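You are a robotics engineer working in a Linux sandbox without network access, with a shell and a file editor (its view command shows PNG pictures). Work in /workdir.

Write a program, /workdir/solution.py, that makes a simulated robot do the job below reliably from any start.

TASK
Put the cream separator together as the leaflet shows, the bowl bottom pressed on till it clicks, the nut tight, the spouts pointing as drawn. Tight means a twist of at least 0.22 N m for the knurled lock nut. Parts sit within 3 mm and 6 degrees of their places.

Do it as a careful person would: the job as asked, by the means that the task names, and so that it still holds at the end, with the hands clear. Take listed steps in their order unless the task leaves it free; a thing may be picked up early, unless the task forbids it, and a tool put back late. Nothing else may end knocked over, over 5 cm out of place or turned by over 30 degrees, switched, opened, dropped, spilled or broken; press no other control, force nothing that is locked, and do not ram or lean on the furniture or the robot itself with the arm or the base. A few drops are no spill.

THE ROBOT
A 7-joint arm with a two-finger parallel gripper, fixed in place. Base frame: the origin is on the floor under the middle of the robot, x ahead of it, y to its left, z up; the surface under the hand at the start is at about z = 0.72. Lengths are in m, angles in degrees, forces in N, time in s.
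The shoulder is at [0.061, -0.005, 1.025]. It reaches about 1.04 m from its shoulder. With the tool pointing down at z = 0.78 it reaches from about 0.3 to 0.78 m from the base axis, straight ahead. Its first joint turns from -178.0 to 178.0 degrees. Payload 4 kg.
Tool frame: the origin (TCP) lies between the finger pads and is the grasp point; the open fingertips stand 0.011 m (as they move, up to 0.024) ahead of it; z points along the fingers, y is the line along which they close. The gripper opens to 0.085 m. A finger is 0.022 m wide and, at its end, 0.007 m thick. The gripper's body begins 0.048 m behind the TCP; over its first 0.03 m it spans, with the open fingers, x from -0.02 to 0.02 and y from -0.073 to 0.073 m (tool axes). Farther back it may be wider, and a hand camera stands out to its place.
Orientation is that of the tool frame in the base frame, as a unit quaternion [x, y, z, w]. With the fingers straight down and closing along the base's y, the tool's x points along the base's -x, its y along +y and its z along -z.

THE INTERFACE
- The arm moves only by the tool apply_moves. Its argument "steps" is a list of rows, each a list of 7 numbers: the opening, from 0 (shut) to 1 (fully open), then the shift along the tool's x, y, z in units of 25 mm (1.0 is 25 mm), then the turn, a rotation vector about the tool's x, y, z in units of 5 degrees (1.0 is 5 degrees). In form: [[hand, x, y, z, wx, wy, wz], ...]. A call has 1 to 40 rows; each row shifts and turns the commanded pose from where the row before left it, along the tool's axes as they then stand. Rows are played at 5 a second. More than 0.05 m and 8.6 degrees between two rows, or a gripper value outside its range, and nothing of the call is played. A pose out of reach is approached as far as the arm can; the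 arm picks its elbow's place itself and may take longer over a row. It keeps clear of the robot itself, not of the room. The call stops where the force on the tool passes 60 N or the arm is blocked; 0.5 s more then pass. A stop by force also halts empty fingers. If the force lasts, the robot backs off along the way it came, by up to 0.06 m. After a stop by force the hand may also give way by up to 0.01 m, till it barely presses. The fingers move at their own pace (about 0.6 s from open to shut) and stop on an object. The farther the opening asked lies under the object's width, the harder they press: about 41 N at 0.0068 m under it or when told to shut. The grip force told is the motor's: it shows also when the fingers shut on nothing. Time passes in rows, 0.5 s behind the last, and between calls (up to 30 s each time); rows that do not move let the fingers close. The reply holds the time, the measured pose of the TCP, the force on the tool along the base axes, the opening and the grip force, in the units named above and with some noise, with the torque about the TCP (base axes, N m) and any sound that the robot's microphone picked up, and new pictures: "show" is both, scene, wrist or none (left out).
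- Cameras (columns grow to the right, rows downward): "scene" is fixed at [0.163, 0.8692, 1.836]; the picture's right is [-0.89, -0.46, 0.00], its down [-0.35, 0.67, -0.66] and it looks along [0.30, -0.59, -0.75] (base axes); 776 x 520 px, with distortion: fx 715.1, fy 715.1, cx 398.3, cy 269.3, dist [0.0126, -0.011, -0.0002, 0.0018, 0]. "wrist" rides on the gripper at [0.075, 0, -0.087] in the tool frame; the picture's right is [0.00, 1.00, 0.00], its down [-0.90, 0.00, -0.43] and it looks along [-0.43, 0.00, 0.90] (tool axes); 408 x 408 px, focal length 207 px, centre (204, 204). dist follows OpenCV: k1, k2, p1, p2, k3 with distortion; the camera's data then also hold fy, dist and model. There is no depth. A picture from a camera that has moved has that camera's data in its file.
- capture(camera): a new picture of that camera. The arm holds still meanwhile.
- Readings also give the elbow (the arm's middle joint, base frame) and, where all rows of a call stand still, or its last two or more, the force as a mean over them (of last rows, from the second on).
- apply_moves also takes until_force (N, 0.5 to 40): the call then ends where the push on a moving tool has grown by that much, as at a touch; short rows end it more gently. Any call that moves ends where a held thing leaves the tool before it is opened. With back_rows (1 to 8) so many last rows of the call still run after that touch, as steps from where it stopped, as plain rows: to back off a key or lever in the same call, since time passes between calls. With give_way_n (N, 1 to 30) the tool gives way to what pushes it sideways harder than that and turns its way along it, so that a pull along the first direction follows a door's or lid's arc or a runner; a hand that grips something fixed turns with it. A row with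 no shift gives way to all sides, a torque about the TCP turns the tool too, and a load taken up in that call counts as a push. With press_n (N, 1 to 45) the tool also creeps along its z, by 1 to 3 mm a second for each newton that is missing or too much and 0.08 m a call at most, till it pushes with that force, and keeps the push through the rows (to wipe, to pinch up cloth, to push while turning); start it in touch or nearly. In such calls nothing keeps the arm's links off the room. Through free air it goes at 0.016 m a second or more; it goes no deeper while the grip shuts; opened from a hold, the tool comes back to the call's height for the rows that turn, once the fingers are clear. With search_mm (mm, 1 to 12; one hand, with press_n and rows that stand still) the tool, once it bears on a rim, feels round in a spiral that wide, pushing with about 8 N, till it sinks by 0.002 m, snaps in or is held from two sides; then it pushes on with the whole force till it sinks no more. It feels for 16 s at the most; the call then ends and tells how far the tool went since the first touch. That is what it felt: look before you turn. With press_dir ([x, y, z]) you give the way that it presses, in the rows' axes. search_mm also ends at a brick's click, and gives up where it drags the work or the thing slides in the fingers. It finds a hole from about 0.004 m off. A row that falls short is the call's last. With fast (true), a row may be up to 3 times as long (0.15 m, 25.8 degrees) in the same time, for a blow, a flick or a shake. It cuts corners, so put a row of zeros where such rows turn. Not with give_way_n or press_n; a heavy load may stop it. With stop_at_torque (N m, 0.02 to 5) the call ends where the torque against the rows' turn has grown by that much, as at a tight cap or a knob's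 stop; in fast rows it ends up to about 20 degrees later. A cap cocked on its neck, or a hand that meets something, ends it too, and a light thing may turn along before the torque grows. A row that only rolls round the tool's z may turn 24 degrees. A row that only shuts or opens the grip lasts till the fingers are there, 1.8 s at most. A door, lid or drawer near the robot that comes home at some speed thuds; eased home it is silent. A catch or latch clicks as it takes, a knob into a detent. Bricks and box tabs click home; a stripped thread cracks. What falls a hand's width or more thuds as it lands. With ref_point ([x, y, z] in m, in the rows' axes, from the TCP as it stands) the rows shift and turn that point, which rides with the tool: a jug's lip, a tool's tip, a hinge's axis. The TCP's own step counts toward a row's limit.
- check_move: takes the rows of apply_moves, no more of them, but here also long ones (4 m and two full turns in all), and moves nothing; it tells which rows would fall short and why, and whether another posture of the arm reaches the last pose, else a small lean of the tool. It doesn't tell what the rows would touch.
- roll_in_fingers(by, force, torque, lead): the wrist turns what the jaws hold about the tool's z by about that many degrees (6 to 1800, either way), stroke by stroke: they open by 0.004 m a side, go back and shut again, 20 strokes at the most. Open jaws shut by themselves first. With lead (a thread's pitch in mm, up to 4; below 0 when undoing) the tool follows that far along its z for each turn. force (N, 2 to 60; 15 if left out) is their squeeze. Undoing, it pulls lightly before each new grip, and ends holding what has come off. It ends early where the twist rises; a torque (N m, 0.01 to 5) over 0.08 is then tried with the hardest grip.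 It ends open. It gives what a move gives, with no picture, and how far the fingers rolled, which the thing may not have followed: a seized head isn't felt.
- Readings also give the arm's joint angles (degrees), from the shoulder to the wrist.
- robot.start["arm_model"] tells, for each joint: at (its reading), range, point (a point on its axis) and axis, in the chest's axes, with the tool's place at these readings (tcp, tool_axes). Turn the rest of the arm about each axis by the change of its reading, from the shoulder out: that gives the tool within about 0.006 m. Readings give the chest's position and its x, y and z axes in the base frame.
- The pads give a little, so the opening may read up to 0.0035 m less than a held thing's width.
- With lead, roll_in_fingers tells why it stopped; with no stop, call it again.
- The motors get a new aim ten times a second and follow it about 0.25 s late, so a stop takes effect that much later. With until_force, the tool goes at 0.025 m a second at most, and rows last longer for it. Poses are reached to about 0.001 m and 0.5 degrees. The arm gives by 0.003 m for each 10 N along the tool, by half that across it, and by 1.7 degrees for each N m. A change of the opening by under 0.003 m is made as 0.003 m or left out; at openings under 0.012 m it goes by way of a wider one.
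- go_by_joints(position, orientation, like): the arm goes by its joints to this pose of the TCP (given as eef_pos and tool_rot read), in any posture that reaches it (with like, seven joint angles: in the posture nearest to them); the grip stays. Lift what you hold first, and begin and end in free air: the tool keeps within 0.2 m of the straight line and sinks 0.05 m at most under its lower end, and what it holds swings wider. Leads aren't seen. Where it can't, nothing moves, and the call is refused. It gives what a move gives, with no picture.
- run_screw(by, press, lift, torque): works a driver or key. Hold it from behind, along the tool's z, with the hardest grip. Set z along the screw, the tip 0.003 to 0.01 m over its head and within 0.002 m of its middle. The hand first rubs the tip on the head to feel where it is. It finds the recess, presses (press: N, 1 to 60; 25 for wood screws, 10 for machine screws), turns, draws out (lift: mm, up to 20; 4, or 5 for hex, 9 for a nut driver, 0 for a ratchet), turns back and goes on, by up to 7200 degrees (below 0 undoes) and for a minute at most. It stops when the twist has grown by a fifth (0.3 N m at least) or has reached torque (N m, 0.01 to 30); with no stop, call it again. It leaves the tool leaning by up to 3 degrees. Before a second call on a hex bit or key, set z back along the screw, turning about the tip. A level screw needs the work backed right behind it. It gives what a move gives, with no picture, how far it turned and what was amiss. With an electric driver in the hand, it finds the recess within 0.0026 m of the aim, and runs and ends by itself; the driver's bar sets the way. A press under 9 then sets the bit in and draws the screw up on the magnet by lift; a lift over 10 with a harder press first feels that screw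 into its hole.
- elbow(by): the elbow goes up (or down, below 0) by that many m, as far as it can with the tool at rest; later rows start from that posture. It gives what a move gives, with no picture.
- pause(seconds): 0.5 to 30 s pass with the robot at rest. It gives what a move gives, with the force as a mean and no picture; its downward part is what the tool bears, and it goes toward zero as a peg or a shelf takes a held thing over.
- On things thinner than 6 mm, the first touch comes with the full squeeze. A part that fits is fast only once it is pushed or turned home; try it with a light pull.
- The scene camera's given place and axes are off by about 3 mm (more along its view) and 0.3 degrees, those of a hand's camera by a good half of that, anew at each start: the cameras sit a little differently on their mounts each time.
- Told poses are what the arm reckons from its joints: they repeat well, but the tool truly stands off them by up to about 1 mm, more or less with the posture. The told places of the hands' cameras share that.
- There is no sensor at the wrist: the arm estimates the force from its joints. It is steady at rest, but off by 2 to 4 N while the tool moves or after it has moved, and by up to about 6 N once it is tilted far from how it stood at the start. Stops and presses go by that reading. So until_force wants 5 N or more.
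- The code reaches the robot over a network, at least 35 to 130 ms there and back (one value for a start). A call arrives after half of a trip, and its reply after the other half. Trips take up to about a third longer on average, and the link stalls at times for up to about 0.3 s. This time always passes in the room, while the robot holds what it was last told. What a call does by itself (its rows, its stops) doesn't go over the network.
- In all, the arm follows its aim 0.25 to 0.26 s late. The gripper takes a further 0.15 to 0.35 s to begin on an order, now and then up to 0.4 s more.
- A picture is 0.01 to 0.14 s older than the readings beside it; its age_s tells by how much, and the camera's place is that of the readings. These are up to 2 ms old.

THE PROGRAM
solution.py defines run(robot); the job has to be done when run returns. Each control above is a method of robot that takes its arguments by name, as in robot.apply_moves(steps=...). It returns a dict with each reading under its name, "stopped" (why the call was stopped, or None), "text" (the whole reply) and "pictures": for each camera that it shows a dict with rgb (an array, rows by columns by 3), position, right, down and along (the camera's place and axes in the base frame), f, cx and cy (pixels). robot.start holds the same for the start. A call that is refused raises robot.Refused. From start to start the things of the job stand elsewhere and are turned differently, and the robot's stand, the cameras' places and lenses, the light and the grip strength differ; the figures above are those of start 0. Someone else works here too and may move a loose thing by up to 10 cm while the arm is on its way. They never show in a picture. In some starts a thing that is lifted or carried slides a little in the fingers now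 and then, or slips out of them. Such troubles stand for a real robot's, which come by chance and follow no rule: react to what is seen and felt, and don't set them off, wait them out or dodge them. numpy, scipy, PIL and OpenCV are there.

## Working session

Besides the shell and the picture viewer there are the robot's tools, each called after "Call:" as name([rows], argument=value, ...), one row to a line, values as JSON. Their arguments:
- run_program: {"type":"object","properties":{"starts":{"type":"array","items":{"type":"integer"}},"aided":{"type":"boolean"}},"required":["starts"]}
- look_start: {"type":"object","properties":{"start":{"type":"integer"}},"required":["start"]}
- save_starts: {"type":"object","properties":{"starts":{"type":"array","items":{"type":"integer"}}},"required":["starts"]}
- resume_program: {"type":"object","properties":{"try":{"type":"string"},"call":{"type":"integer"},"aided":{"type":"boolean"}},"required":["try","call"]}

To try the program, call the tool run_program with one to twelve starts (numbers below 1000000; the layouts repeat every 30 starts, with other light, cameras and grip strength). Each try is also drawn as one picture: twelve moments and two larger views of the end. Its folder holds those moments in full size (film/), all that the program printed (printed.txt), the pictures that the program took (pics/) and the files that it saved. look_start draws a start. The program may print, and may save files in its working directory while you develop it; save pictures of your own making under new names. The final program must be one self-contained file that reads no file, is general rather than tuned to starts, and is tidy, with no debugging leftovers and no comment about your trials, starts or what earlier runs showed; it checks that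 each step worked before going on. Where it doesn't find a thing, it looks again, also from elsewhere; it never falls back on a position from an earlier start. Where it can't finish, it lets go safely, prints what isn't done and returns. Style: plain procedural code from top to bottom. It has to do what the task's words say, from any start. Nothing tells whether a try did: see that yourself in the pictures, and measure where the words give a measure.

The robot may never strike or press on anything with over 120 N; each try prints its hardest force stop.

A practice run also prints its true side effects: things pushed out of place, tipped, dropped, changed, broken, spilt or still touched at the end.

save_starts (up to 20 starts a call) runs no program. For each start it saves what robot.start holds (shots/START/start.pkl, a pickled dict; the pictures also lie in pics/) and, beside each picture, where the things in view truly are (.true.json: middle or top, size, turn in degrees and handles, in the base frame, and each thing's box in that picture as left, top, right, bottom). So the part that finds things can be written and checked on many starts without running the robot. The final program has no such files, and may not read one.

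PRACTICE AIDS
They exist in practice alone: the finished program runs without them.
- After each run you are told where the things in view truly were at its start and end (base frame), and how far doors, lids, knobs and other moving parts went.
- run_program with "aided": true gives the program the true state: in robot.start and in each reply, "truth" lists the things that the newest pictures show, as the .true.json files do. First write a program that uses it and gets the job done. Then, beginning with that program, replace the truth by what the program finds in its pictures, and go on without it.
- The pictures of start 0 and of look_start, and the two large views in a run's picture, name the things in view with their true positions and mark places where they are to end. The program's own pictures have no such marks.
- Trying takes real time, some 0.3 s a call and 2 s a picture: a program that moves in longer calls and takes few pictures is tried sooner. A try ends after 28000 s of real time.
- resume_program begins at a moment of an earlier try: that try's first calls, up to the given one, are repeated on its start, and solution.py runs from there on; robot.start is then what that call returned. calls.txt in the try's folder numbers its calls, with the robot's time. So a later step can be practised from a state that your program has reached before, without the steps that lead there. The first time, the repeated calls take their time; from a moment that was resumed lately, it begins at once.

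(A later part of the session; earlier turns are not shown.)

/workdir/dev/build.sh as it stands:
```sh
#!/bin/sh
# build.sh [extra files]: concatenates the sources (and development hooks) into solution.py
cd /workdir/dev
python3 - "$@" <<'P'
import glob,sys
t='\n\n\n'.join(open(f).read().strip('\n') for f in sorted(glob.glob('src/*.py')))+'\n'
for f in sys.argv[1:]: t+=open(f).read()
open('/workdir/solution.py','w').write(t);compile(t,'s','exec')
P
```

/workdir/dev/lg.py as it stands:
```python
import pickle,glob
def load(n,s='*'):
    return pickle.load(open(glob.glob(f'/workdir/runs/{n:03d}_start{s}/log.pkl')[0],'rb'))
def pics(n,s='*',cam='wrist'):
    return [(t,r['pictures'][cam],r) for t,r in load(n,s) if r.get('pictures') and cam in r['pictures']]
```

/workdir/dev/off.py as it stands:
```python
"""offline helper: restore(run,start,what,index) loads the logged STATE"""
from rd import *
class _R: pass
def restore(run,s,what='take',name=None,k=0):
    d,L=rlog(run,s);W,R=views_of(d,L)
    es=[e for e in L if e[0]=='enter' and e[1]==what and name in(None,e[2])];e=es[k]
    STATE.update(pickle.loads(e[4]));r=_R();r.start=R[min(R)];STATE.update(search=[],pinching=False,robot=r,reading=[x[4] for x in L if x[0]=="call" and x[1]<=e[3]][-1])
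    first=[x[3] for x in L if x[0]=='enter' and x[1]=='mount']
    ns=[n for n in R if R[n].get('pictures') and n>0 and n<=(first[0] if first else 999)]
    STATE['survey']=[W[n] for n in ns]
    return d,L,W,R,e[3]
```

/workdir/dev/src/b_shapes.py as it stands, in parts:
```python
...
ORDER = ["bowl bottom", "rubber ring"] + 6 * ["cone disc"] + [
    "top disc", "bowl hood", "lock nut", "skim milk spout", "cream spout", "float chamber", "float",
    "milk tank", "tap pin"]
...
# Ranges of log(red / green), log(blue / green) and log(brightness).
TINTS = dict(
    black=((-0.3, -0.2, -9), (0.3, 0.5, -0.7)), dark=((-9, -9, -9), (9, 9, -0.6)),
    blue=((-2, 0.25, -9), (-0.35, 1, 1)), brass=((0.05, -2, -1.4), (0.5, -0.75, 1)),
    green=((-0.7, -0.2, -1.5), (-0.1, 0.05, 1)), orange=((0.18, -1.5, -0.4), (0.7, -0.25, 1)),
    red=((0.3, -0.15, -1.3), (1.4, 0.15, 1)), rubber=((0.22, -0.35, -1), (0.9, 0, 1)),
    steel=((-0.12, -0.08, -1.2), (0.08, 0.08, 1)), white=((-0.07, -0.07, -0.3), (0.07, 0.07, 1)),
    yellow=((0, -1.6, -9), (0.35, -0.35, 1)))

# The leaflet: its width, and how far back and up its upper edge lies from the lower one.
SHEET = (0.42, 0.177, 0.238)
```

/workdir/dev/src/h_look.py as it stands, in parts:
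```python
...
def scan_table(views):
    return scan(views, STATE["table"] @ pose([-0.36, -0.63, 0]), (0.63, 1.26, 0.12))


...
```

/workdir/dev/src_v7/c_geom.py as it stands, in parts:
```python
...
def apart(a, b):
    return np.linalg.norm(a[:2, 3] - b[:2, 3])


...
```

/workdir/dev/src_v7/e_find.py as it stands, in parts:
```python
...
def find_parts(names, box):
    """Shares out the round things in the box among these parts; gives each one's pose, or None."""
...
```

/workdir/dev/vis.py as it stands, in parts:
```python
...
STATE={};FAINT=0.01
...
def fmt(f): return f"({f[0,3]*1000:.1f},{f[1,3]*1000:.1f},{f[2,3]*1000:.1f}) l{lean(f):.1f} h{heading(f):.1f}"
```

```bash
cd /workdir/dev; cat src/h_look.py
```

```text
def cover_for(thing):
    """The other things near this one, which may hide some of it."""
    return [(other["name"], other["frame"]) for other in STATE["things"]
            if other is not thing and other["frame"] is not None and apart(other["frame"], thing["frame"]) < 0.15]


def look_from(place, tilt=0):
    """A picture with the hand at this place, or as far over it as it needs for room."""
    for extra in np.arange(0, 0.25, 0.03):
        target = in_reach(hand_over(place + UP * extra, tilt))
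        if target is not None and hand_clearance([target])[0] > 0.025 and reachable([target]):
            return [look()] if travel(target) is None else []
    return []


def look_around(place, height):
    """Pictures of a place from four sides."""
    views = []
    for out, left, tilt in ((-0.13, 0, 20), (-0.04, -0.1, 10), (0.04, 0, 0), (-0.04, 0.1, 10)):
        views += look_from([*place[:2], height] + rot_z(bearing(pose(place))) @ [out, left, 0], tilt)
    return views


def sweep(shift=0.0):
    """Pictures of the whole table, in two rows from its right to its left."""
    views = []
    for front, right, tilt in ((0.15, -0.13, 0), (0.15, -0.38, 0), (-0.02, -0.36, 15), (-0.04, -0.1, 15),
                               (-0.04, 0.12, 15), (-0.02, 0.33, 15), (0.15, 0.35, 0), (0.15, 0.11, 0)):
        views += look_from(apply(STATE["table"], np.array([front + shift, right - shift, 0.27])), tilt)
    return views


def note_racks():
    """Notes the pegs and rails that the parts start on; the grid of pegs has a spare one in its far corner."""
    for thing in STATE["things"]:
        frame, rack = thing["frame"], PARTS[thing["name"]].get("rack")
        if rack and frame is not None and abs(frame[2, 3] - TABLE - rack * MM) < 0.006:
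            name = "rails" if thing["name"] == "rubber ring" else "peg"
            STATE["racks"].append(dict(name=name, frame=pose([*frame[:2, 3], TABLE])))
    discs = [thing["frame"] for thing in STATE["things"] if thing["name"] == "cone disc" and thing["frame"] is not None]
    if discs:
        corner = np.min([(inverse(STATE["table"]) @ frame)[:2, 3] for frame in discs], 0)
        STATE["racks"].append(dict(name="peg", frame=STATE["table"] @ pose([*corner, 0])))


def scan_table(views):
    return scan(views, STATE["table"] @ pose([-0.36, -0.63, 0]), (0.63, 1.26, 0.12))


def scan_around(views, place, low, high):
    return scan(views, pose([place[0] - 0.16, place[1] - 0.16, low]), (0.32, 0.32, high - low))


def best_of(found):
    return max([(0.3, None), *found], key=lambda candidate: candidate[0])


def survey():
    """Finds the base, then looks over the table around it and finds the leaflet and the parts."""
    views, base, ahead = [], None, (pose([0.25, -0.45, TABLE]), (0.6, 0.95, 0.1))
    for x, y in ((0.45, 0.1), (0.45, -0.15), (0.35, 0.35), (0.55, 0.0), (0.35, -0.3)):
        views += look_from([x, y, 1.03], 8)
        if views:
            calibrate(views)
            base = best_of(candidates("base", scan(views, *ahead), (TABLE, TABLE), (0,)))[1]
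        if base is not None:
            break
    else:
        return "the base was not found"
    STATE["table"] = pose([*base[:2, 3], TABLE], rot_z(heading(base)))
    scene = make_view(STATE["robot"].start["pictures"]["scene"])
    STATE["leaflet"] = find_leaflet(views + [scene], STATE["table"])
    for shift in (0, 0.06):
        views += sweep(shift)
        calibrate(views)
        frames = find_parts(["base"] + ORDER, scan_table(views))
        STATE["leaflet"] = find_leaflet(views + [scene], STATE["table"])
        if all(frame is not None for frame in frames):
            break
    for thing, frame in zip(STATE["things"], frames):
        thing["frame"] = frame
    base = thing_named("base")["frame"] = base if frames[0] is None else frames[0]
    STATE["table"] = pose([*base[:2, 3], TABLE], rot_z(heading(base)))
    STATE["survey"] = views
    note_racks()
    return None


def compare(name, guess, views, narrow, wide, cover=()):
    """Fits the part where it is expected and also freely: the better pose, its score, and whether it was expected."""
    near, near_score, _ = fit(name, guess, views, *narrow, 0, cover)
    free, free_score, _ = max((fit(name, guess, views, *np.multiply(wide, scale), 0, cover) for scale in (0.4, 1)),
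                              key=lambda result: result[1])
    return (near, near_score, True) if near_score > free_score - 0.07 else (free, free_score, False)


def refit_lying(thing, views, shift, tilt):
    """Fits a thing that lies about; takes it to lie level on the table, a mat or its rack if that fits as well."""
    name, cover, spin = thing["name"], cover_for(thing), 2 * ("mark" in PARTS[thing["name"]])
    frame, score, _ = fit(name, thing["frame"], views, shift, 2, tilt, spin, cover)
    askew = min(lean(frame), 180 - lean(frame))
    if askew < 20:
        guess = levelled(name, frame)
        levels = np.array([TABLE, TABLE + TRAY, TABLE + PARTS[name].get("rack", 0) * MM, seat_of(thing)[2, 3]])
        guess = shifted(guess, UP * min(levels - extent(name, guess)[0], key=abs))
        flat, flat_score, _ = fit(name, guess, views, 1.5, 0.2, 0.2, spin / 2, cover)
        if flat_score > score - (0.1 if askew < 8 else 0.04):
            frame, score = flat, flat_score
    if score > SEEN:
        thing["frame"] = shifted(frame, UP * max(TABLE - extent(name, frame)[0], 0))
    return score > SEEN


def refit_held(view):
    """Measures where the held part sits in the hand, in which it may have slid, swivelled or swung."""
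    thing = STATE["held"]
    name, expected = thing["name"], view["tool"] @ STATE["grip"]
    if "wall" in STATE["jaws"] and PARTS[name]["radius"] > 0.05:
        pivot = pose(view["tool"][:3, 3], expected[:3, :3])
        swivelled = {turn: pivot @ pose(axes=rot_z(turn)) @ inverse(pivot) @ expected for turn in range(-8, 9, 2)}
        merits = {turn: fit(name, at, [view], 0.7, 0.8, 0.4)[1] - abs(turn) / 100 for turn, at in swivelled.items()}
        expected = swivelled[max(merits, key=merits.get)]
    frame, score, _ = compare(name, expected, [view], (1, 0.8, 0.4), (3, 6, 8))
    if score < 0.5:
        pads = view["tool"] @ pose(UP * 0.015)
        guesses = [expected @ pose(-UP * slide) for slide in np.arange(0.01, PARTS[name]["height"] / 2 + 0.015, 0.01)]
        guesses += [pads @ pose(axes=rot([0, tip, 0])) @ inverse(pads) @ expected for tip in (-0.5, -0.25, 0.25, 0.5)]
        other, other_score, _ = max((fit(name, guess, [view], 3, 5, 6) for guess in guesses), key=lambda f: f[1])
        if other_score > score + 0.08:
            frame, score = other, other_score
    if score > 0.3:
        thing["frame"], STATE["grip"] = frame, inverse(view["tool"]) @ frame
    else:
        STATE["pinching"] = False
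    return score > 0.3


def refit_support(support, view):
    """Measures the part of the separator that is to take the held one; tells whether it is where it was."""
    cover = [(STATE["held"]["name"], view["tool"] @ STATE["grip"])] + cover_for(support)
    old = pose(support["frame"][:3, 3], rot_z(heading(support["frame"])))
    frame, score, _ = fit(support["name"], old, [view], 2, 0.2, 0.1, support["name"] == "base", cover)
    if score < SEEN or apart(frame, old) > 0.0025:
        return False
    support["frame"] = shifted(frame, (old - frame)[:3, 3] * [0.5, 0.5, 0])
    return True


def find_tower():
    """Looks for the separator from all sides, and notes it if all of it or its topmost wide part has been moved."""
    mark = [thing for thing in tower() if PARTS[thing["name"]]["radius"] > 0.05][-1]
    name, old = mark["name"], mark["frame"]
    views = []
    for height in (0.14, 0.22):
        views += look_around(old[:3, 3], tower_top() + height)
        box = scan_around(views, old[:3, 3], old[2, 3], old[2, 3] + PARTS[name]["height"] + 0.01)
        frame = best_of(candidates(name, box, (old[2, 3], old[2, 3]), (0,)))[1]
        if frame is not None:
            turn = wrap(heading(frame) - heading(old)) * ("mark" in PARTS[name])
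            shift = pose([*frame[:2, 3], 0], rot_z(turn)) @ pose([*-old[:2, 3], 0])
            here, there = (fit(name, at, views, 0.3, 0.2, 0.1)[1] for at in (frame, old))
            if apart(frame, old) > 0.002 and here > there:
                for thing in tower() if name == "base" or apart(frame, old) > 0.008 else [mark]:
                    thing["frame"] = shift @ thing["frame"]
            return True
    return False


def rubber_share(ring, frame, views):
    """The share of a ring at this pose that the views show in the colour of rubber."""
    colours = colours_at(apply(frame, circle(28, 2, 36) * MM), views, cover_for(ring))
    return likeness(colours, "rubber").sum() / max(len(colours), 1)


def sits_at(thing, seat, views):
    """Whether the views show the part in this seat; notes where they show it."""
    name, thing["frame"] = thing["name"], seat
    frame, score, expected = compare(name, seat, views, (1, 1, 0.5), (3, 5, 6), cover_for(thing))
    close = apart(frame, seat) < 0.0028 and (frame - seat)[2, 3] < 0.003 and lean(frame) * PARTS[name]["radius"] < 0.13
    seated = score > SEEN and (expected or close) and (name != "rubber ring" or rubber_share(thing, seat, views) > 0.65)
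    thing["frame"] = pose([*frame[:2, 3], seat[2, 3]], rot_z(heading(seat))) if seated else frame
    return seated


def lying_among(thing, box, rests, others):
    """Merits and poses of the matches for the part in the box, any way up among these other things."""
    known = [(other["name"], other["frame"]) for other in others if other is not thing and other["frame"] is not None]
    slant = max(grip["slant"] for grip in GRIPS[thing["name"]])
    leans = [range(0, 49, 12), range(60, 109, 12), range(120, 181, 12)]
    leans = leans[:1 if thing["name"] == "rubber ring" else 3 if slant > 90 else 2]
    return [match for tilts in leans for match in candidates(thing["name"], box, rests, tilts, known)]


def lying_around(thing, place):
    """The matches for the part on the table around this place; others there that were shifted are found anew."""
    views = STATE["search"] = look_around(place, 0.93)
    box, rests = scan_around(views, place, TABLE, TABLE + 0.14), (TABLE, TABLE + 0.033)
    stayed, gone = [], []
    for other in STATE["things"]:
        near = not other["done"] and other["frame"] is not None and apart(other["frame"], pose(place)) < 0.12
        unseen = near and fit(other["name"], other["frame"], views, 2, 2, 3, 0, cover_for(other))[1] < SEEN
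        (gone if unseen else stayed).append(other)
    matches = lying_among(thing, box, rests, stayed)
    for other in gone:
        merit, frame = best_of(lying_among(other, box, rests, stayed))
        if merit > CERTAIN and all(own < merit for own, at in matches if apart(at, frame) < 0.015):
            other["frame"] = frame
            matches = [match for match in matches if apart(match[1], frame) > 0.015]
    return matches


def hanging(ring, views):
    """The matches for the ring around the tube, where it may hang over the rim of the bowl bottom to any side."""
    guesses = [seat_of(ring) @ pose(axes=rot_z(side)) @ pose([off, 0, MM], rot([0, 30 * off, 0]))
               for side in range(0, 360, 30) for off in (0.006, 0.013)]
    fits = [fit(ring["name"], guess, views, 2, 1, 3, 0, cover_for(ring)) for guess in guesses]
    return [(score * rubber_share(ring, frame, views), frame) for frame, score, _ in fits]


def lying_on_tower(thing):
    """The matches for the part in its seat, or askew over it; a disc must not be the one below."""
    name, seat = thing["name"], seat_of(thing)
    top = max(tower_top(), seat[2, 3])
    views = look_around(seat[:3, 3], top + PARTS[name]["height"] + 0.04)
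    depths = (0, NUT_TRAVEL, NUT_TRAVEL / 2) if name == "lock nut" else (0,)
    if any(sits_at(thing, shifted(seat, -UP * depth * MM), views) for depth in depths):
        own, below = (fit(name, shifted(seat, UP * height * MM), views, 1, 0.1, 0.3, 0, cover_for(thing))[1]
                      for height in (1, 1 - DISC_STEP))
        if "disc" in name and below > own:
            return []
        match = tint_match(name, thing["frame"], views, True)
        thing["seated"] = match > CERTAIN and name != "bowl bottom"
        if match > CERTAIN:
            return [(1.0, thing["frame"])]
    low = seat[2, 3] - (0.011 if name == "rubber ring" else 0.003)
    box = scan_around(views, seat[:3, 3], low - 0.003, top + PARTS[name]["height"] + 0.03)
    matches = lying_among(thing, box, (low, top), [])
    if name == "rubber ring":
        return hanging(thing, views) + [match for match in matches if apart(match[1], seat) > 0.022]
    return matches


def right_way_up(name, frame, last):
    """Tells the nut's like faces apart by how it lay last, the float's by its knob and a disc's by its hole."""
    if name == "lock nut" and frame[:3, 2] @ (UP if last is None else last[:3, 2]) < 0:
        return turned_over(name, frame)
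    if name == "float" and abs(frame[2, 2]) > 0.8:
        upright = frame if frame[2, 2] > 0 else turned_over(name, frame)
        upright, _, knob = fit(name, upright, look_around(frame[:3, 3], frame[2, 3] + 0.08), 2, 3, 3)
        return upright if knob > 0.13 else turned_over(name, upright)
    if name == "cone disc":
        views = look_around(frame[:3, 3], frame[2, 3] + 0.1)
        same, other = (fit(name, guess, views, 1, 1, 2) for guess in (frame, frame @ pose(UP * 1.8 * MM) @ DOWN))
        return other[0] if other[2] > same[2] + 0.15 else frame
    return frame


def find_again(thing):
    """Looks for a part on the separator if it was lost there, around where it was last, then all over the table.

    The separator is measured anew first, unless the part may hide it.
    """
    last, found = thing["frame"], []
    thing.update(frame=None, seated=False)
    set_opening(SPAN)
    at_tower = last is not None and apart(last, seat_of(thing)) < 0.1
    if not at_tower or PARTS[thing["name"]]["radius"] < 0.05:
        find_tower()
    if at_tower:
        found += lying_on_tower(thing)
        thing["frame"] = None
    if last is not None and best_of(found)[0] < CERTAIN:
        found += lying_around(thing, last[:3, 3])
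    for shift in (0.03, -0.03):
        if best_of(found)[0] < CERTAIN:
            hints = lying_among(thing, scan_table(sweep(shift)), (TABLE, TABLE + 0.033), STATE["things"])
            for _ in range(4):
                hint = max([(0, None), *hints], key=lambda match: match[0])[1]
                if hint is not None and best_of(found)[0] < CERTAIN:
                    found += lying_around(thing, hint[:3, 3])
                    hints = [match for match in hints if apart(match[1], hint) > 0.08]
    frame = best_of(found)[1]
    thing["frame"] = frame if frame is None or thing["seated"] else right_way_up(thing["name"], frame, last)
    if frame is not None and not on_tower(thing):
        refit_lying(thing, STATE["search"], 2, 3)
    return frame is not None
```

```bash
cd /workdir/dev; cat src/i_steps.py
```

```text
def gripping():
    """Whether something keeps the jaws from shutting as far as they are told to; a light pinch can only be seen."""
    return STATE["pinching"] or STATE["reading"]["width"] > STATE["opening"] * SPAN + 0.0013


def open_for(grip):
    set_opening((grip["width"] + grip["play"]) * MM)


def let_go():
    """Opens the hand; a part that is no longer in it is taken to lie on the table below."""
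    frame = tool() @ STATE["grip"]
    STATE["held"]["frame"] = frame if gripping() else at_height(frame, TABLE)
    open_for(STATE["jaws"])
    STATE["held"] = None


def hand_for(frame):
    return frame @ inverse(STATE["grip"])


def grasp(thing):
    """Looks closely at the part and grips it; tells what went wrong, or None."""
    name, views = thing["name"], []
    for extra, shift, tilt in ((0.06, 2.5, 5), (0, 1, 3)):
        grip, hold = plan_grip(thing, STATE["survey"] + 3 * STATE["search"] + views)
        if grip is None:
            return "there is no way to grip it"
        open_for(grip)
        target = thing["frame"] @ hold
        way = approach(thing["frame"], target)
        sunk = extent(name, thing["frame"])[1] - apply(target, fingertips(grip))[:, 2].min()
        near = (max(sunk, 0) + 0.012) / way[2]
        above = in_reach(shifted(target, way * (near + extra)))
        close_by = views and above is not None and np.allclose(tool()[:3, :3], above[:3, :3], atol=0.4)
        trouble = move(above, until_force=12) if close_by and apart(tool(), above) < 0.05 else travel(above)
        if trouble:
            thing["tried"].append(target)
            return trouble
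        views.append(look())
        if not refit_lying(thing, views[-1:], shift, tilt) or not refit_lying(thing, views, 1, 2):
            return "it is not where it was"
    target = thing["frame"] @ hold
    thing["tried"].append(target)
    above = shifted(target, way * (near - 0.007))
    stopped = move(above, until_force=12) or move(target, 0.005, until_force=7)
    if stopped and (tool() - target)[:3, 3] @ way > 0.0035:
        move(shifted(tool(), way * near))
        return "the fingers met something"
    if "pinch" in grip:
        move(shifted(target, -way * 0.004), 0.002, until_force=7)
    squeezes = grip.get("pinch", [SQUEEZE])
    set_opening((grip["width"] - squeezes[len(thing["tried"]) % len(squeezes)]) * MM)
    STATE["pinching"] = "pinch" in grip
    if not gripping():
        open_for(grip)
        move(above)
        return "the fingers missed it"
    STATE.update(held=thing, jaws=grip, grip=inverse(tool()) @ thing["frame"])
    return None


def lift(thing):
    """Lifts the gripped part clear and measures it in the hand; tells what went wrong, or None."""
    way = thing["frame"][:3, 2] if lean(thing["frame"]) < 25 else UP
    if move(shifted(tool(), way * 0.03), 0.008, until_force=20):
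        let_go()
        return "it did not come along"
    return back_off() or (None if gripping() and refit_held(look()) else "it is not in the hand")


def set_down(thing):
    """Lets go of the held part on a free stretch of the table; tells what is to be done about it."""
    plan = plan_setting_down(thing, STATE["jaws"], inverse(STATE["grip"]))
    trouble = travel(shifted(hand_for(plan[1]), UP * 0.06)) if plan else "there is no place to set it down"
    if trouble:
        return trouble
    move(shifted(hand_for(plan[1]), -UP * TRAY), 0.005, until_force=7)
    let_go()
    return "it was set down to be taken anew"


def empty_hand():
    """Sets down what the hand holds, right where it is if there is no better place."""
    if STATE["held"] and gripping():
        set_down(STATE["held"])
    if STATE["held"] and gripping():
        move(at_height(tool(), TABLE), 0.005, until_force=7)
    if STATE["held"]:
        let_go()
    back_off()


def make_room(thing):
    """Sets aside the wide part that stands nearest to this one, if that hems it in."""
    place = pose(middle(thing["name"], thing["frame"]))
    gaps = [(apart(other["frame"], place) - PARTS[other["name"]]["radius"], other) for other in STATE["things"]
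            if other is not thing and not other["done"] and other["frame"] is not None
            and PARTS[other["name"]]["radius"] > 0.05]
    other = min([(0.08, None), *gaps], key=lambda gap: gap[0])[1]
    if other:
        grasp(other) or lift(other)
        empty_hand()


def carry_over_seat(thing):
    """Brings the held part beside its seat and measures both; tells what went wrong, or None."""
    name = thing["name"]
    for found_anew in (False, True):
        plan = plan_seating(thing, STATE["jaws"], inverse(STATE["grip"]))
        if plan is None:
            return set_down(thing)
        seat = plan[1]
        STATE["turn"] = pose(axes=rot_z(heading(seat) - heading(seat_of(thing))))
        aside = (seat - hand_for(seat) @ STATE["eye"])[:3, 3] * [1, 1, 0]
        aside *= max(PARTS[name]["radius"], 0.025) / np.linalg.norm(aside)
        trouble = travel(in_reach(hand_for(shifted(at_height(seat, tower_top() + 0.035), aside))))
        if trouble:
            return trouble
        view = look()
        if not gripping() or not refit_held(view):
            return "it is not in the hand"
        if refit_support(thing_named(SEATS[name]["on"]), view) or found_anew:
            return None
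        if not find_tower():
            return "the separator was not found"


def lower(thing):
    """Lowers the held part into its seat by feel; tells what went wrong, or None."""
    name = thing["name"]
    seat = seat_of(thing) @ STATE["turn"]
    mouth = TABLE + SEATS[name]["mouth"] * MM
    trouble = move(hand_for(at_height(seat, tower_top() + 0.016)))
    if trouble or not gripping() or not refit_held(look()):
        return trouble or "it is not in the hand"
    tips = apply(inverse(STATE["grip"]), fingertips(STATE["jaws"]))[:, 2].min()
    lowest = seat[2, 3] + SEATS[name].get("floor", -100) * MM - tips
    end = max(lowest, seat[2, 3] - 0.006)
    stages = [(height, 0.005) for height in (tower_top() + 0.008, mouth + 0.003) if height > end] + [(end, 0.002)]
    STATE["sounds"] = ""
    touched = any(move(hand_for(at_height(seat, height)), pace, until_force=7) for height, pace in stages)
    for search in (False, True, True):
        if search:
            feel("apply_moves", steps=still(10), press_n=10, search_mm=3, press_dir=list(tool()[:3, :3].T @ -UP))
            move(at_height(STATE["aim"], hand_for(at_height(seat, end))[2, 3]), 0.002, until_force=7)
        if not gripping():
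            return "it is not in the hand"
        if (tool() @ STATE["grip"])[2, 3] < max(lowest, seat[2, 3]) + 0.003:
            return None if touched or name != "bowl bottom" else "there is nothing under it"
    return "it did not go into its seat"


def press_home(bowl):
    """Presses the held bowl bottom on till it clicks; tells what went wrong, or None."""
    for deeper in (0, 0, 0.003):
        feel("apply_moves", steps=still(12), press_n=45, press_dir=list(tool()[:3, :3].T @ -UP))
        if deeper:
            rise(-deeper, 0.001)
        if "snap" in STATE["sounds"] or "click" in STATE["sounds"]:
            bowl["fast"] = True
            return None
    return "it did not click"


def put(thing):
    """Takes the part unless it is held, seats it and lets go of it; tells what went wrong, or None."""
    trouble = None if STATE["held"] else grasp(thing) or lift(thing)
    trouble = trouble or carry_over_seat(thing) or lower(thing)
    trouble = trouble or (press_home(thing) if thing["name"] == "bowl bottom" else None)
    if not trouble:
        let_go()
    return trouble


def check(thing, seat):
    """Takes the hand away and looks, from all sides if in doubt, whether the part sits in this seat."""
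    top = max(tower_top(), seat[2, 3] + PARTS[thing["name"]]["height"])
    rise(0.03, 0.01)
    rise(max(top + 0.04 - tool()[2, 3], 0.005))
    seated = sits_at(thing, seat, [look()]) or sits_at(thing, seat, look_around(seat[:3, 3], top + 0.04))
    return None if seated else "it does not sit right"


def unhook(ring):
    """Lifts the ring that hangs over the rim of the bowl bottom back onto it, held lightly from outside."""
    seat, width = seat_of(ring), 2 * PARTS[ring["name"]]["radius"] - 0.004
    off = (ring["frame"] - seat)[:3, 3] * [1, 1, 0]
    turn = (np.degrees(np.arctan2(off[1], off[0])) - bearing(seat) + 90) % 180 - 90
    home = hand_over(seat[:3, 3] + UP * (fingertip(width) + 0.5 * MM), 0, turn)
    home = shifted(home, 0.007 * off / np.linalg.norm(off))
    set_opening(width + 0.018)
    trouble = travel(shifted(home, off + UP * 0.07))
    if trouble:
        return trouble
    move(shifted(home, off), 0.003, until_force=7)
    set_opening(width)
    rise(0.011, 0.002)
    move(shifted(home, UP * 0.011), 0.002, until_force=7)
    set_opening(width + 0.018)
    return None


def centre(ring):
    """Pinches the seated ring flush with the rim of the bowl bottom, both ways; tells what went wrong, or None."""
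    seat, width = seat_of(ring), 2 * PARTS["bowl bottom"]["radius"] + 0.5 * MM
    place = seat[:3, 3] + UP * (fingertip(width) - 0.5 * MM)
    back_off()
    set_opening(width + 0.015)
    trouble = travel(hand_over(place + UP * 0.06, 0, -45))
    if trouble:
        return trouble
    move(hand_over(place + UP * 0.012, 0, -45), 0.01, until_force=7)
    for turn in (-45, 45):
        move(hand_over(place, 0, turn), 0.003, until_force=7)
        set_opening(width)
        set_opening(width + 0.015)
    return check(ring, seat)


def tighten(nut):
    """Screws down the nut that sits on its thread; tells what went wrong, or None."""
    grip, seat = GRIPS[nut["name"]][0], shifted(seat_of(nut), -UP * NUT_TRAVEL * MM)
    place = seat[:3, 3] + UP * (0.0055 + fingertip(grip["width"] * MM))
    open_for(grip)
    trouble = travel(hand_over(place + UP * 0.035))
    if trouble:
        return trouble
    move(hand_over(place), 0.005, until_force=7)
    if nut["fast"]:
        feel("roll_in_fingers", by=-400, force=40, lead=-NUT_PITCH)
    for _ in range(5):
        move(pose(place, rot_z(heading(tool() @ DOWN))) @ DOWN, 0.005)
        stopped = feel("roll_in_fingers", by=900, force=15, torque=NUT_TWIST, lead=NUT_PITCH)["stopped"]
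        if stopped and "torque" in stopped:
            nut["fast"] = True
            return check(nut, seat)
    nut.update(frame=turned_over(nut["name"], seat), seated=False, fast=False)
    back_off()
    return grasp(nut) or lift(nut) or "its thread did not take, so it is tried the other way up"


def misturn(thing):
    """By how many degrees the part is turned out of the direction that is drawn for it."""
    return wrap(heading(thing["frame"]) - heading(seat_of(thing)))


def find_nose(spout):
    """Measures which way the seated spout points, from all sides if in doubt; tells whether its nose was seen."""
    name, frame = spout["name"], spout["frame"]
    over = apply(frame, np.array([0.13 if spout["done"] else 0.06, 0, PARTS[name]["height"] + 0.07]))
    over -= rot_z(bearing(frame))[:, 0] * 0.06
    turned, clear = turned_to_mark(name, frame, look_from(over, 10), cover_for(spout))
    if clear < SEEN or abs(wrap(heading(turned) - heading(frame))) > 4:
        turned, clear = turned_to_mark(name, frame, look_around(over, over[2]), cover_for(spout))
    if clear >= SEEN:
        spout["frame"] = pose(frame[:3, 3], rot_z(heading(turned)))
    return clear >= SEEN


def align(thing):
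    """Moves a wide part in its seat till it is on the axis and points as drawn; tells what went wrong, or None."""
    seat = seat_of(thing)
    seat[:2, 3] = thing_named("bowl bottom")["frame"][:2, 3]
    for slack in np.array([1.7, 2.0, 2.3, 2.6, 3.0]) * MM:
        if "points" in SEATS[thing["name"]] and not find_nose(thing):
            return "its nose was not seen"
        if abs(misturn(thing)) < 2.5 and apart(thing["frame"], seat) < slack:
            return None
        trouble = grasp(thing)
        if trouble:
            return trouble
        for turn in np.linspace(misturn(thing), 0, int(abs(misturn(thing)) / 8) + 2):
            move(hand_for(seat @ pose(UP * MM, rot_z(turn))), 0.003, until_force=10)
        move(hand_for(shifted(seat, -UP * MM)), 0.002, until_force=7)
        let_go()
        trouble = check(thing, seat)
        if trouble:
            return trouble
    return "it does not stay in line"


def one_go(thing):
    """Does all that is still to do for this part; tells what went wrong, or None."""
    name, trouble = thing["name"], None
    if name == "rubber ring":
        off = np.inf if STATE["held"] else np.linalg.norm((thing["frame"] - seat_of(thing))[:3, 3])
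        return (put(thing) if off > 0.022 else unhook(thing) if off > 0.006 else None) or centre(thing)
    if not thing["seated"] and not thing["fast"]:
        trouble = put(thing) or check(thing, seat_of(thing))
    if name == "bowl bottom" and thing["fast"]:
        thing["frame"] = seat_of(thing) if trouble else thing["frame"]
        return None
    if name == "lock nut":
        return trouble or tighten(thing)
    return trouble or (align(thing) if PARTS[name]["radius"] > 0.05 else None)


def mount(thing):
    """Brings the part to its place, starting over after a mishap; tells why it could not, or None."""
    trouble = "it was not found" if thing["frame"] is None else None
    for _ in range(20):
        held_before = STATE["held"]
        if trouble and not held_before and not thing["fast"] and not find_again(thing):
            return "it was not found"
        trouble = one_go(thing)
        if trouble is None:
            thing["done"] = True
            return None
        print(f"{thing['name']}: {trouble}")
        if STATE["held"] and not gripping():
            let_go()
        back_off()
        if STATE["held"] and held_before:
            set_down(thing)
            back_off()
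        if "no way to grip" in trouble and not on_tower(thing):
            make_room(thing)
    return trouble


def take_off(thing):
    """Takes the topmost part off the separator and sets it down; tells what went wrong, or None."""
    thing["done"] = False
    for _ in range(5):
        grasp(thing) or lift(thing)
        empty_hand()
        if not find_again(thing) or not on_tower(thing):
            return None
    return "it could not be taken off"


def out_of_line(thing):
    """Whether this wide part of the separator has been turned, or pushed off the axis."""
    turned = "points" in SEATS[thing["name"]] and find_nose(thing) and abs(misturn(thing)) > 4.5
    return turned or apart(thing["frame"], thing_named("bowl bottom")["frame"]) > 0.003


def keep_in_line():
    """Takes the separator apart again down to a wide part that is out of line; tells what went wrong, or None."""
    for thing in tower()[1:-1]:
        if PARTS[thing["name"]]["radius"] > 0.05 and out_of_line(thing):
            print(f"{thing['name']}: it has been pushed out of line")
            STATE["setbacks"] += 1
            trouble = "the parts do not stay in line" if STATE["setbacks"] > 3 else None
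            while not trouble and tower()[-1] is not thing:
                trouble = take_off(tower()[-1])
            thing.update(done=False, seated=True)
            return trouble
    return None


def run(robot):
    prepare_parts()
    things = [dict(name=name, frame=None, seated=False, fast=False, done=name == "base", tried=[])
              for name in ["base"] + ORDER]
    STATE.update(robot=robot, reading=robot.start, things=things, racks=[], mount=np.eye(4), leaflet=None,
                 search=[], held=None, pinching=False, opening=1.0, sounds="", setbacks=0)
    STATE["aim"] = tool()
    trouble = survey()
    while not trouble and len(tower()) < len(things):
        trouble = mount(things[len(tower())]) or keep_in_line()
    empty_hand()
    travel(in_reach(hand_over(tool()[:3, 3] + rot_z(bearing(tool())) @ [-0.15, 0, 0])))
    left = [thing["name"] for thing in things if not thing["done"]]
    print(f"Not done: {', '.join(left)} ({trouble})." if trouble else "The separator is put together.")
```

```bash
cd /workdir/dev; cp -r src src_v8; python3 - <<'P'
from ed import *
f='src/b_shapes.py'
s=open(f).read()
a=s.index('TINTS = dict(');b=s.index('# The leaflet: its width')
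s=s[:a]+'''TINTS = dict(
    black=((-0.3, -0.2, -9), (0.3, 0.5, -0.6)), dark=((-9, -9, -9), (9, 9, -0.55)),
    blue=((-2, 0.16, -9), (-0.22, 1, 1)), brass=((0.05, -2, -1.4), (0.5, -0.68, 1)),
    green=((-0.7, -0.2, -1.5), (-0.09, 0.05, 1)), orange=((0.08, -1.5, -0.4), (0.7, -0.14, 1)),
    red=((0.28, -0.17, -1.3), (1.4, 0.15, 1)), rubber=((0.22, -0.35, -1), (0.9, 0, 1)),
    steel=((-0.12, -0.1, -1.2), (0.09, 0.08, 1)), white=((-0.07, -0.07, -0.3), (0.07, 0.07, 1)),
    yellow=((-0.02, -1.6, -9), (0.42, -0.3, 1)))

'''+s[b:]
open(f,'w').write(s)
P
cat rd.py | head -60; cat hook.py
```

```text
"""rd.py RUN START [from-call [to-call]]: readable log"""
import sys,json,os
from vis import *
from PIL import Image
def rlog(run,s):
    d=f'/workdir/runs/{run:03d}_start{s}';return d,pickle.load(open(d+'/log.pkl','rb'))
def tl(r): return pose(r['eef_pos'],Rotation.from_quat(r['tool_rot']).as_matrix())
def views_of(d,L):
    fs=sorted(glob.glob(d+'/pics/*_wrist.png'),key=lambda p:int(os.path.basename(p).split('_')[0]));cs=[e for e in L if e[0]=='call' and e[4].get('pictures') and 'wrist' in e[4]['pictures'] and 'refused' not in (e[4]['stopped'] or '')]
    class Lazy(dict):
        def __missing__(s,n):
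            i=[e[1] for e in cs].index(n);r=cs[i][4];s[n]=make_view(dict(r['pictures']['wrist'],rgb=np.array(Image.open(fs[i]).convert('RGB'))),tl(r),r['width']);s[n]['n']=n;return s[n]
    return Lazy(),{e[1]:e[4] for e in cs}
def foot(t):
    n,f=tpose(t);return n,f
if __name__=='__main__':
    d,L=rlog(int(sys.argv[1]),sys.argv[2]);a=int(sys.argv[3]) if len(sys.argv)>3 else 0;b=int(sys.argv[4]) if len(sys.argv)>4 else 9999
    n=0;P={e[1]:e[4] for e in L if e[0]=='call'}
    for e in L:
        if e[0]=='call': n=e[1]
        if not a<=n<=b: continue
        if e[0]=='call':
            r=e[4];k={x:y for x,y in e[3].items() if x not in('steps','position','orientation','like')}
            if 'show' in k: continue
            print(f"{n} {e[2][:5]} t{r['t']:.0f} {fmt(tl(r)@DOWN)} F{np.round(r['ft_force']).astype(int).tolist()} w{r['width']*1000:.1f}/{r['gripper_force']:.0f}",k or '',r['stopped'] or '',*[f'{x}={y}' for x,y in r.items() if not x.startswith(('joints allow','stopped in')) and x not in('stopped','text','t','eef_pos','tool_rot','ft_force','ft_torque','width','gripper_force','joint angles','elbow','chest position','chest axes','pictures','truth','arm_model')])
        elif e[0]=='say': print('  #',e[1][:400])
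        elif e[0]=='fit':
            tr=[(np.linalg.norm(f[:3,3]-e[6][:3,3]),f,t) for t in P[e[3][-1]].get('truth',[]) for m,f in [foot(t)] if m==e[1]] if e[3] and e[3][-1] in P else []
            s=''
            if tr: dd,f,t=min(tr,key=lambda x:x[0]);c=lambda g:apply(g,UP*PARTS[e[1]]['height']/2);s=f"err{np.round((c(e[6])-c(f))*1000,1).tolist()} z{f[2,3]*1000:.1f} tilt{t['tilt']}"
            print(f"    fit {e[1]} v{e[3]} q{e[7]:.2f} {fmt(e[6])} d{np.round((e[6]-e[2])[:3,3]*1000,1).tolist()}",s)


# ---- development logging ----
import pickle as _pk, time as _tm
_L=[];_N=[0];_T={}
def _f(f): return f"({f[0,3]*1000:.1f},{f[1,3]*1000:.1f},{f[2,3]*1000:.1f})l{lean(f):.1f}h{heading(f):.0f}"
def _say(*a): _L.append(('say',' '.join(str(x) for x in a)))
def _slim(r): return {k:({c:{a:b for a,b in p.items() if a!='rgb'} for c,p in v.items()} if k=='pictures' and v else v) for k,v in r.items()}
_call=call
def call(control,**a):
    r=_call(control,**a);_N[0]+=1
    _L.append(('call',_N[0],control,a,_slim(r)))
    return r
_mv=make_view
def make_view(*a,**k): return dict(_mv(*a,**k),n=_N[0])
_fit=fit
def fit(name,guess,views,*a,**k):
    r=_fit(name,guess,views,*a,**k)
    if not _T.get('quiet'): _L.append(('fit',name,guess,[v.get('n') for v in views],a,k,r[0],r[1],STATE['mount']))
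    return r
def _wrap(n,quiet=False,res=lambda r:r,always=False):
    f=globals()[n]
    def g(*a,**k):
        q=_T.get('quiet');_T['quiet']=quiet or q
        nm=a[0]['name'] if a and isinstance(a[0],dict) and 'name' in a[0] else a[0] if a and isinstance(a[0],str) else ''
        if not quiet: _L.append(('enter',n,nm,_N[0],_pk.dumps({x:y for x,y in STATE.items() if x not in('robot','reading','survey','search')})))
        t=_tm.process_time();r=f(*a,**k);_T['quiet']=q
        if not q or always: _say(n,nm,'->',res(r),f'cpu {_tm.process_time()-t:.1f}')
        if n in('mount','survey'): _pk.dump(_L,open('log.pkl','wb'))
        return r
    globals()[n]=g
for _n in 'survey unhook grasp lift put set_down check tighten align centre find_again find_tower sits_at make_room take_off mount'.split(): _wrap(_n)
_wrap('calibrate',True);_wrap('find_parts',True,lambda r:[None if f is None else _f(f) for f in r]);_wrap('find_leaflet',True,_f)
_wrap('plan_grip',True,lambda r:None if r[0] is None else f"w{r[0]['width']} d{r[0]['depth']} "+_f(r[1]@DOWN))
_wrap('plan_setting_down',True,lambda r:r and (round(float(r[0]),1),_f(r[1])))
_wrap('turned_to_mark',True,lambda r:(_f(r[0]),round(heading(r[0]),1),round(r[1],2)))
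_wrap('candidates',True,lambda r:[(round(float(m),2),_f(f)) for m,f in sorted(r,key=lambda c:-c[0])[:3]])
_sa=step_aside
def step_aside():
    a=tool();r=_sa()
    if apart(a,tool())>0.005: _say('aside ->',_f(a@DOWN),_f(tool()@DOWN),r);print('stepped aside')
    return r
_run=run
def run(robot):
    _L.append(('call',0,'start',{},_slim(robot.start)))
    try: _run(robot)
    finally: _pk.dump(_L,open('log.pkl','wb'))
```

```bash
cd /workdir/dev; cat vis.py | head -30; cat > t56.py <<'P'
"""re-run the survey assignment offline with the current sources and compare with the logged one"""
from off import *
import multiprocessing as mp
def one(a):
    run,s=a;d,L,W,R,n=restore(run,s,'mount',None,0)
    old=[(t['name'],t['frame']) for t in STATE['things']]
    new=find_parts(['base']+ORDER,scan_table(STATE['survey']))
    out=[]
    for (nm,f),g in zip(old,new):
        if g is None: out.append(f'{nm}:None');continue
        ds=[apart(g,h) for m,h in old if m==nm and h is not None]
        if not ds or min(ds)>0.003: out.append(f'{nm}:{fmt(g)} (was {None if f is None else fmt(f)})')
    return s,out
if __name__=='__main__':
  jobs=[(47,102)]+[(int(p.split('/')[-1][:3]),int(p.split('start')[1])) for r in (47,46) for p in sorted(glob.glob(f'/workdir/runs/{r:03d}_start*')) if not p.endswith('102')]
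  with mp.Pool(2) as p:
    for s,o in p.imap(one,jobs): print(s,o,flush=True)
P
timeout 570 python3 t56.py
```

```text
import glob,pickle,sys
STATE={};FAINT=0.01
for f in sorted(x[17:-3] for x in glob.glob('/workdir/dev/src/*.py')):
    try: exec(compile(open(f'/workdir/dev/src/{f}.py').read(),f,'exec'))
    except FileNotFoundError: pass
STATE['mount']=np.eye(4); prepare_parts()
from lg import *; from mont import mont
def V(r,cam='wrist'):
    if cam=='scene': return make_view(r['pictures'][cam])
    return make_view(r['pictures'][cam],pose(r['eef_pos'],Rotation.from_quat(r['tool_rot']).as_matrix()),r['width'])
NM={'separator base':'base','knurled lock nut':'lock nut'}
def tpose(t):
    n=NM.get(t['name'],t['name']);c=np.array(t['centre']);y=t['yaw']-90
    if n not in PARTS: return n,pose(c,rot_z(y))
    if 'spout' in n: c=c-0.0335*np.array([np.cos(np.radians(y)),np.sin(np.radians(y)),0])
    return n,pose(c-UP*PARTS[n]['height']/2,rot_z(y))
def truths(log):
    T={}
    for _,r in log:
        for t in r.get('truth',[]): T[(t['name'],tuple(t['centre']))]=t
    return [tpose(t)+(t,) for t in T.values()]
def show(name,frame,view,size=300,cover=(),zoom=1.25,label=None,extra=()):
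    part=PARTS[name];ctr=apply(frame,UP*part['height']/2);p=project(view,ctr[None])[0]
    d=apply(inverse(camera(view)),ctr)[2];h=max(part['radius'],part['height']/2)*view['focal'][0]/max(d,0.03)*zoom;s=size/(2*h)
    M=np.array([[s,0,size/2-s*p[0]],[0,s,size/2-s*p[1]]])
    im=cv2.warpAffine(np.uint8(255*view['rgb'][:,:,::-1]**0.8),M,(size,size),flags=cv2.INTER_CUBIC)
    for (n,f),col in zip([(name,frame),*extra],[(0,255,0),(255,0,255),(0,255,255)]):
        pts=visible_edges(n,f,view,cover)[0]
        if len(pts):
            for u in project(view,apply(f,pts))*s+M[:,2]: cv2.circle(im,(int(u[0]*16),int(u[1]*16)),14,col,-1,cv2.LINE_AA,4)
102 ['float:(781.1,419.6,726.8) l4.2 h-179.6 (was None)']
100 []
101 []
104 []
105 []
106 []
107 []
108 []
109 []
80 []
```

```bash
cd /workdir/dev; ./build.sh hook.py
```

```text
(no output)
```

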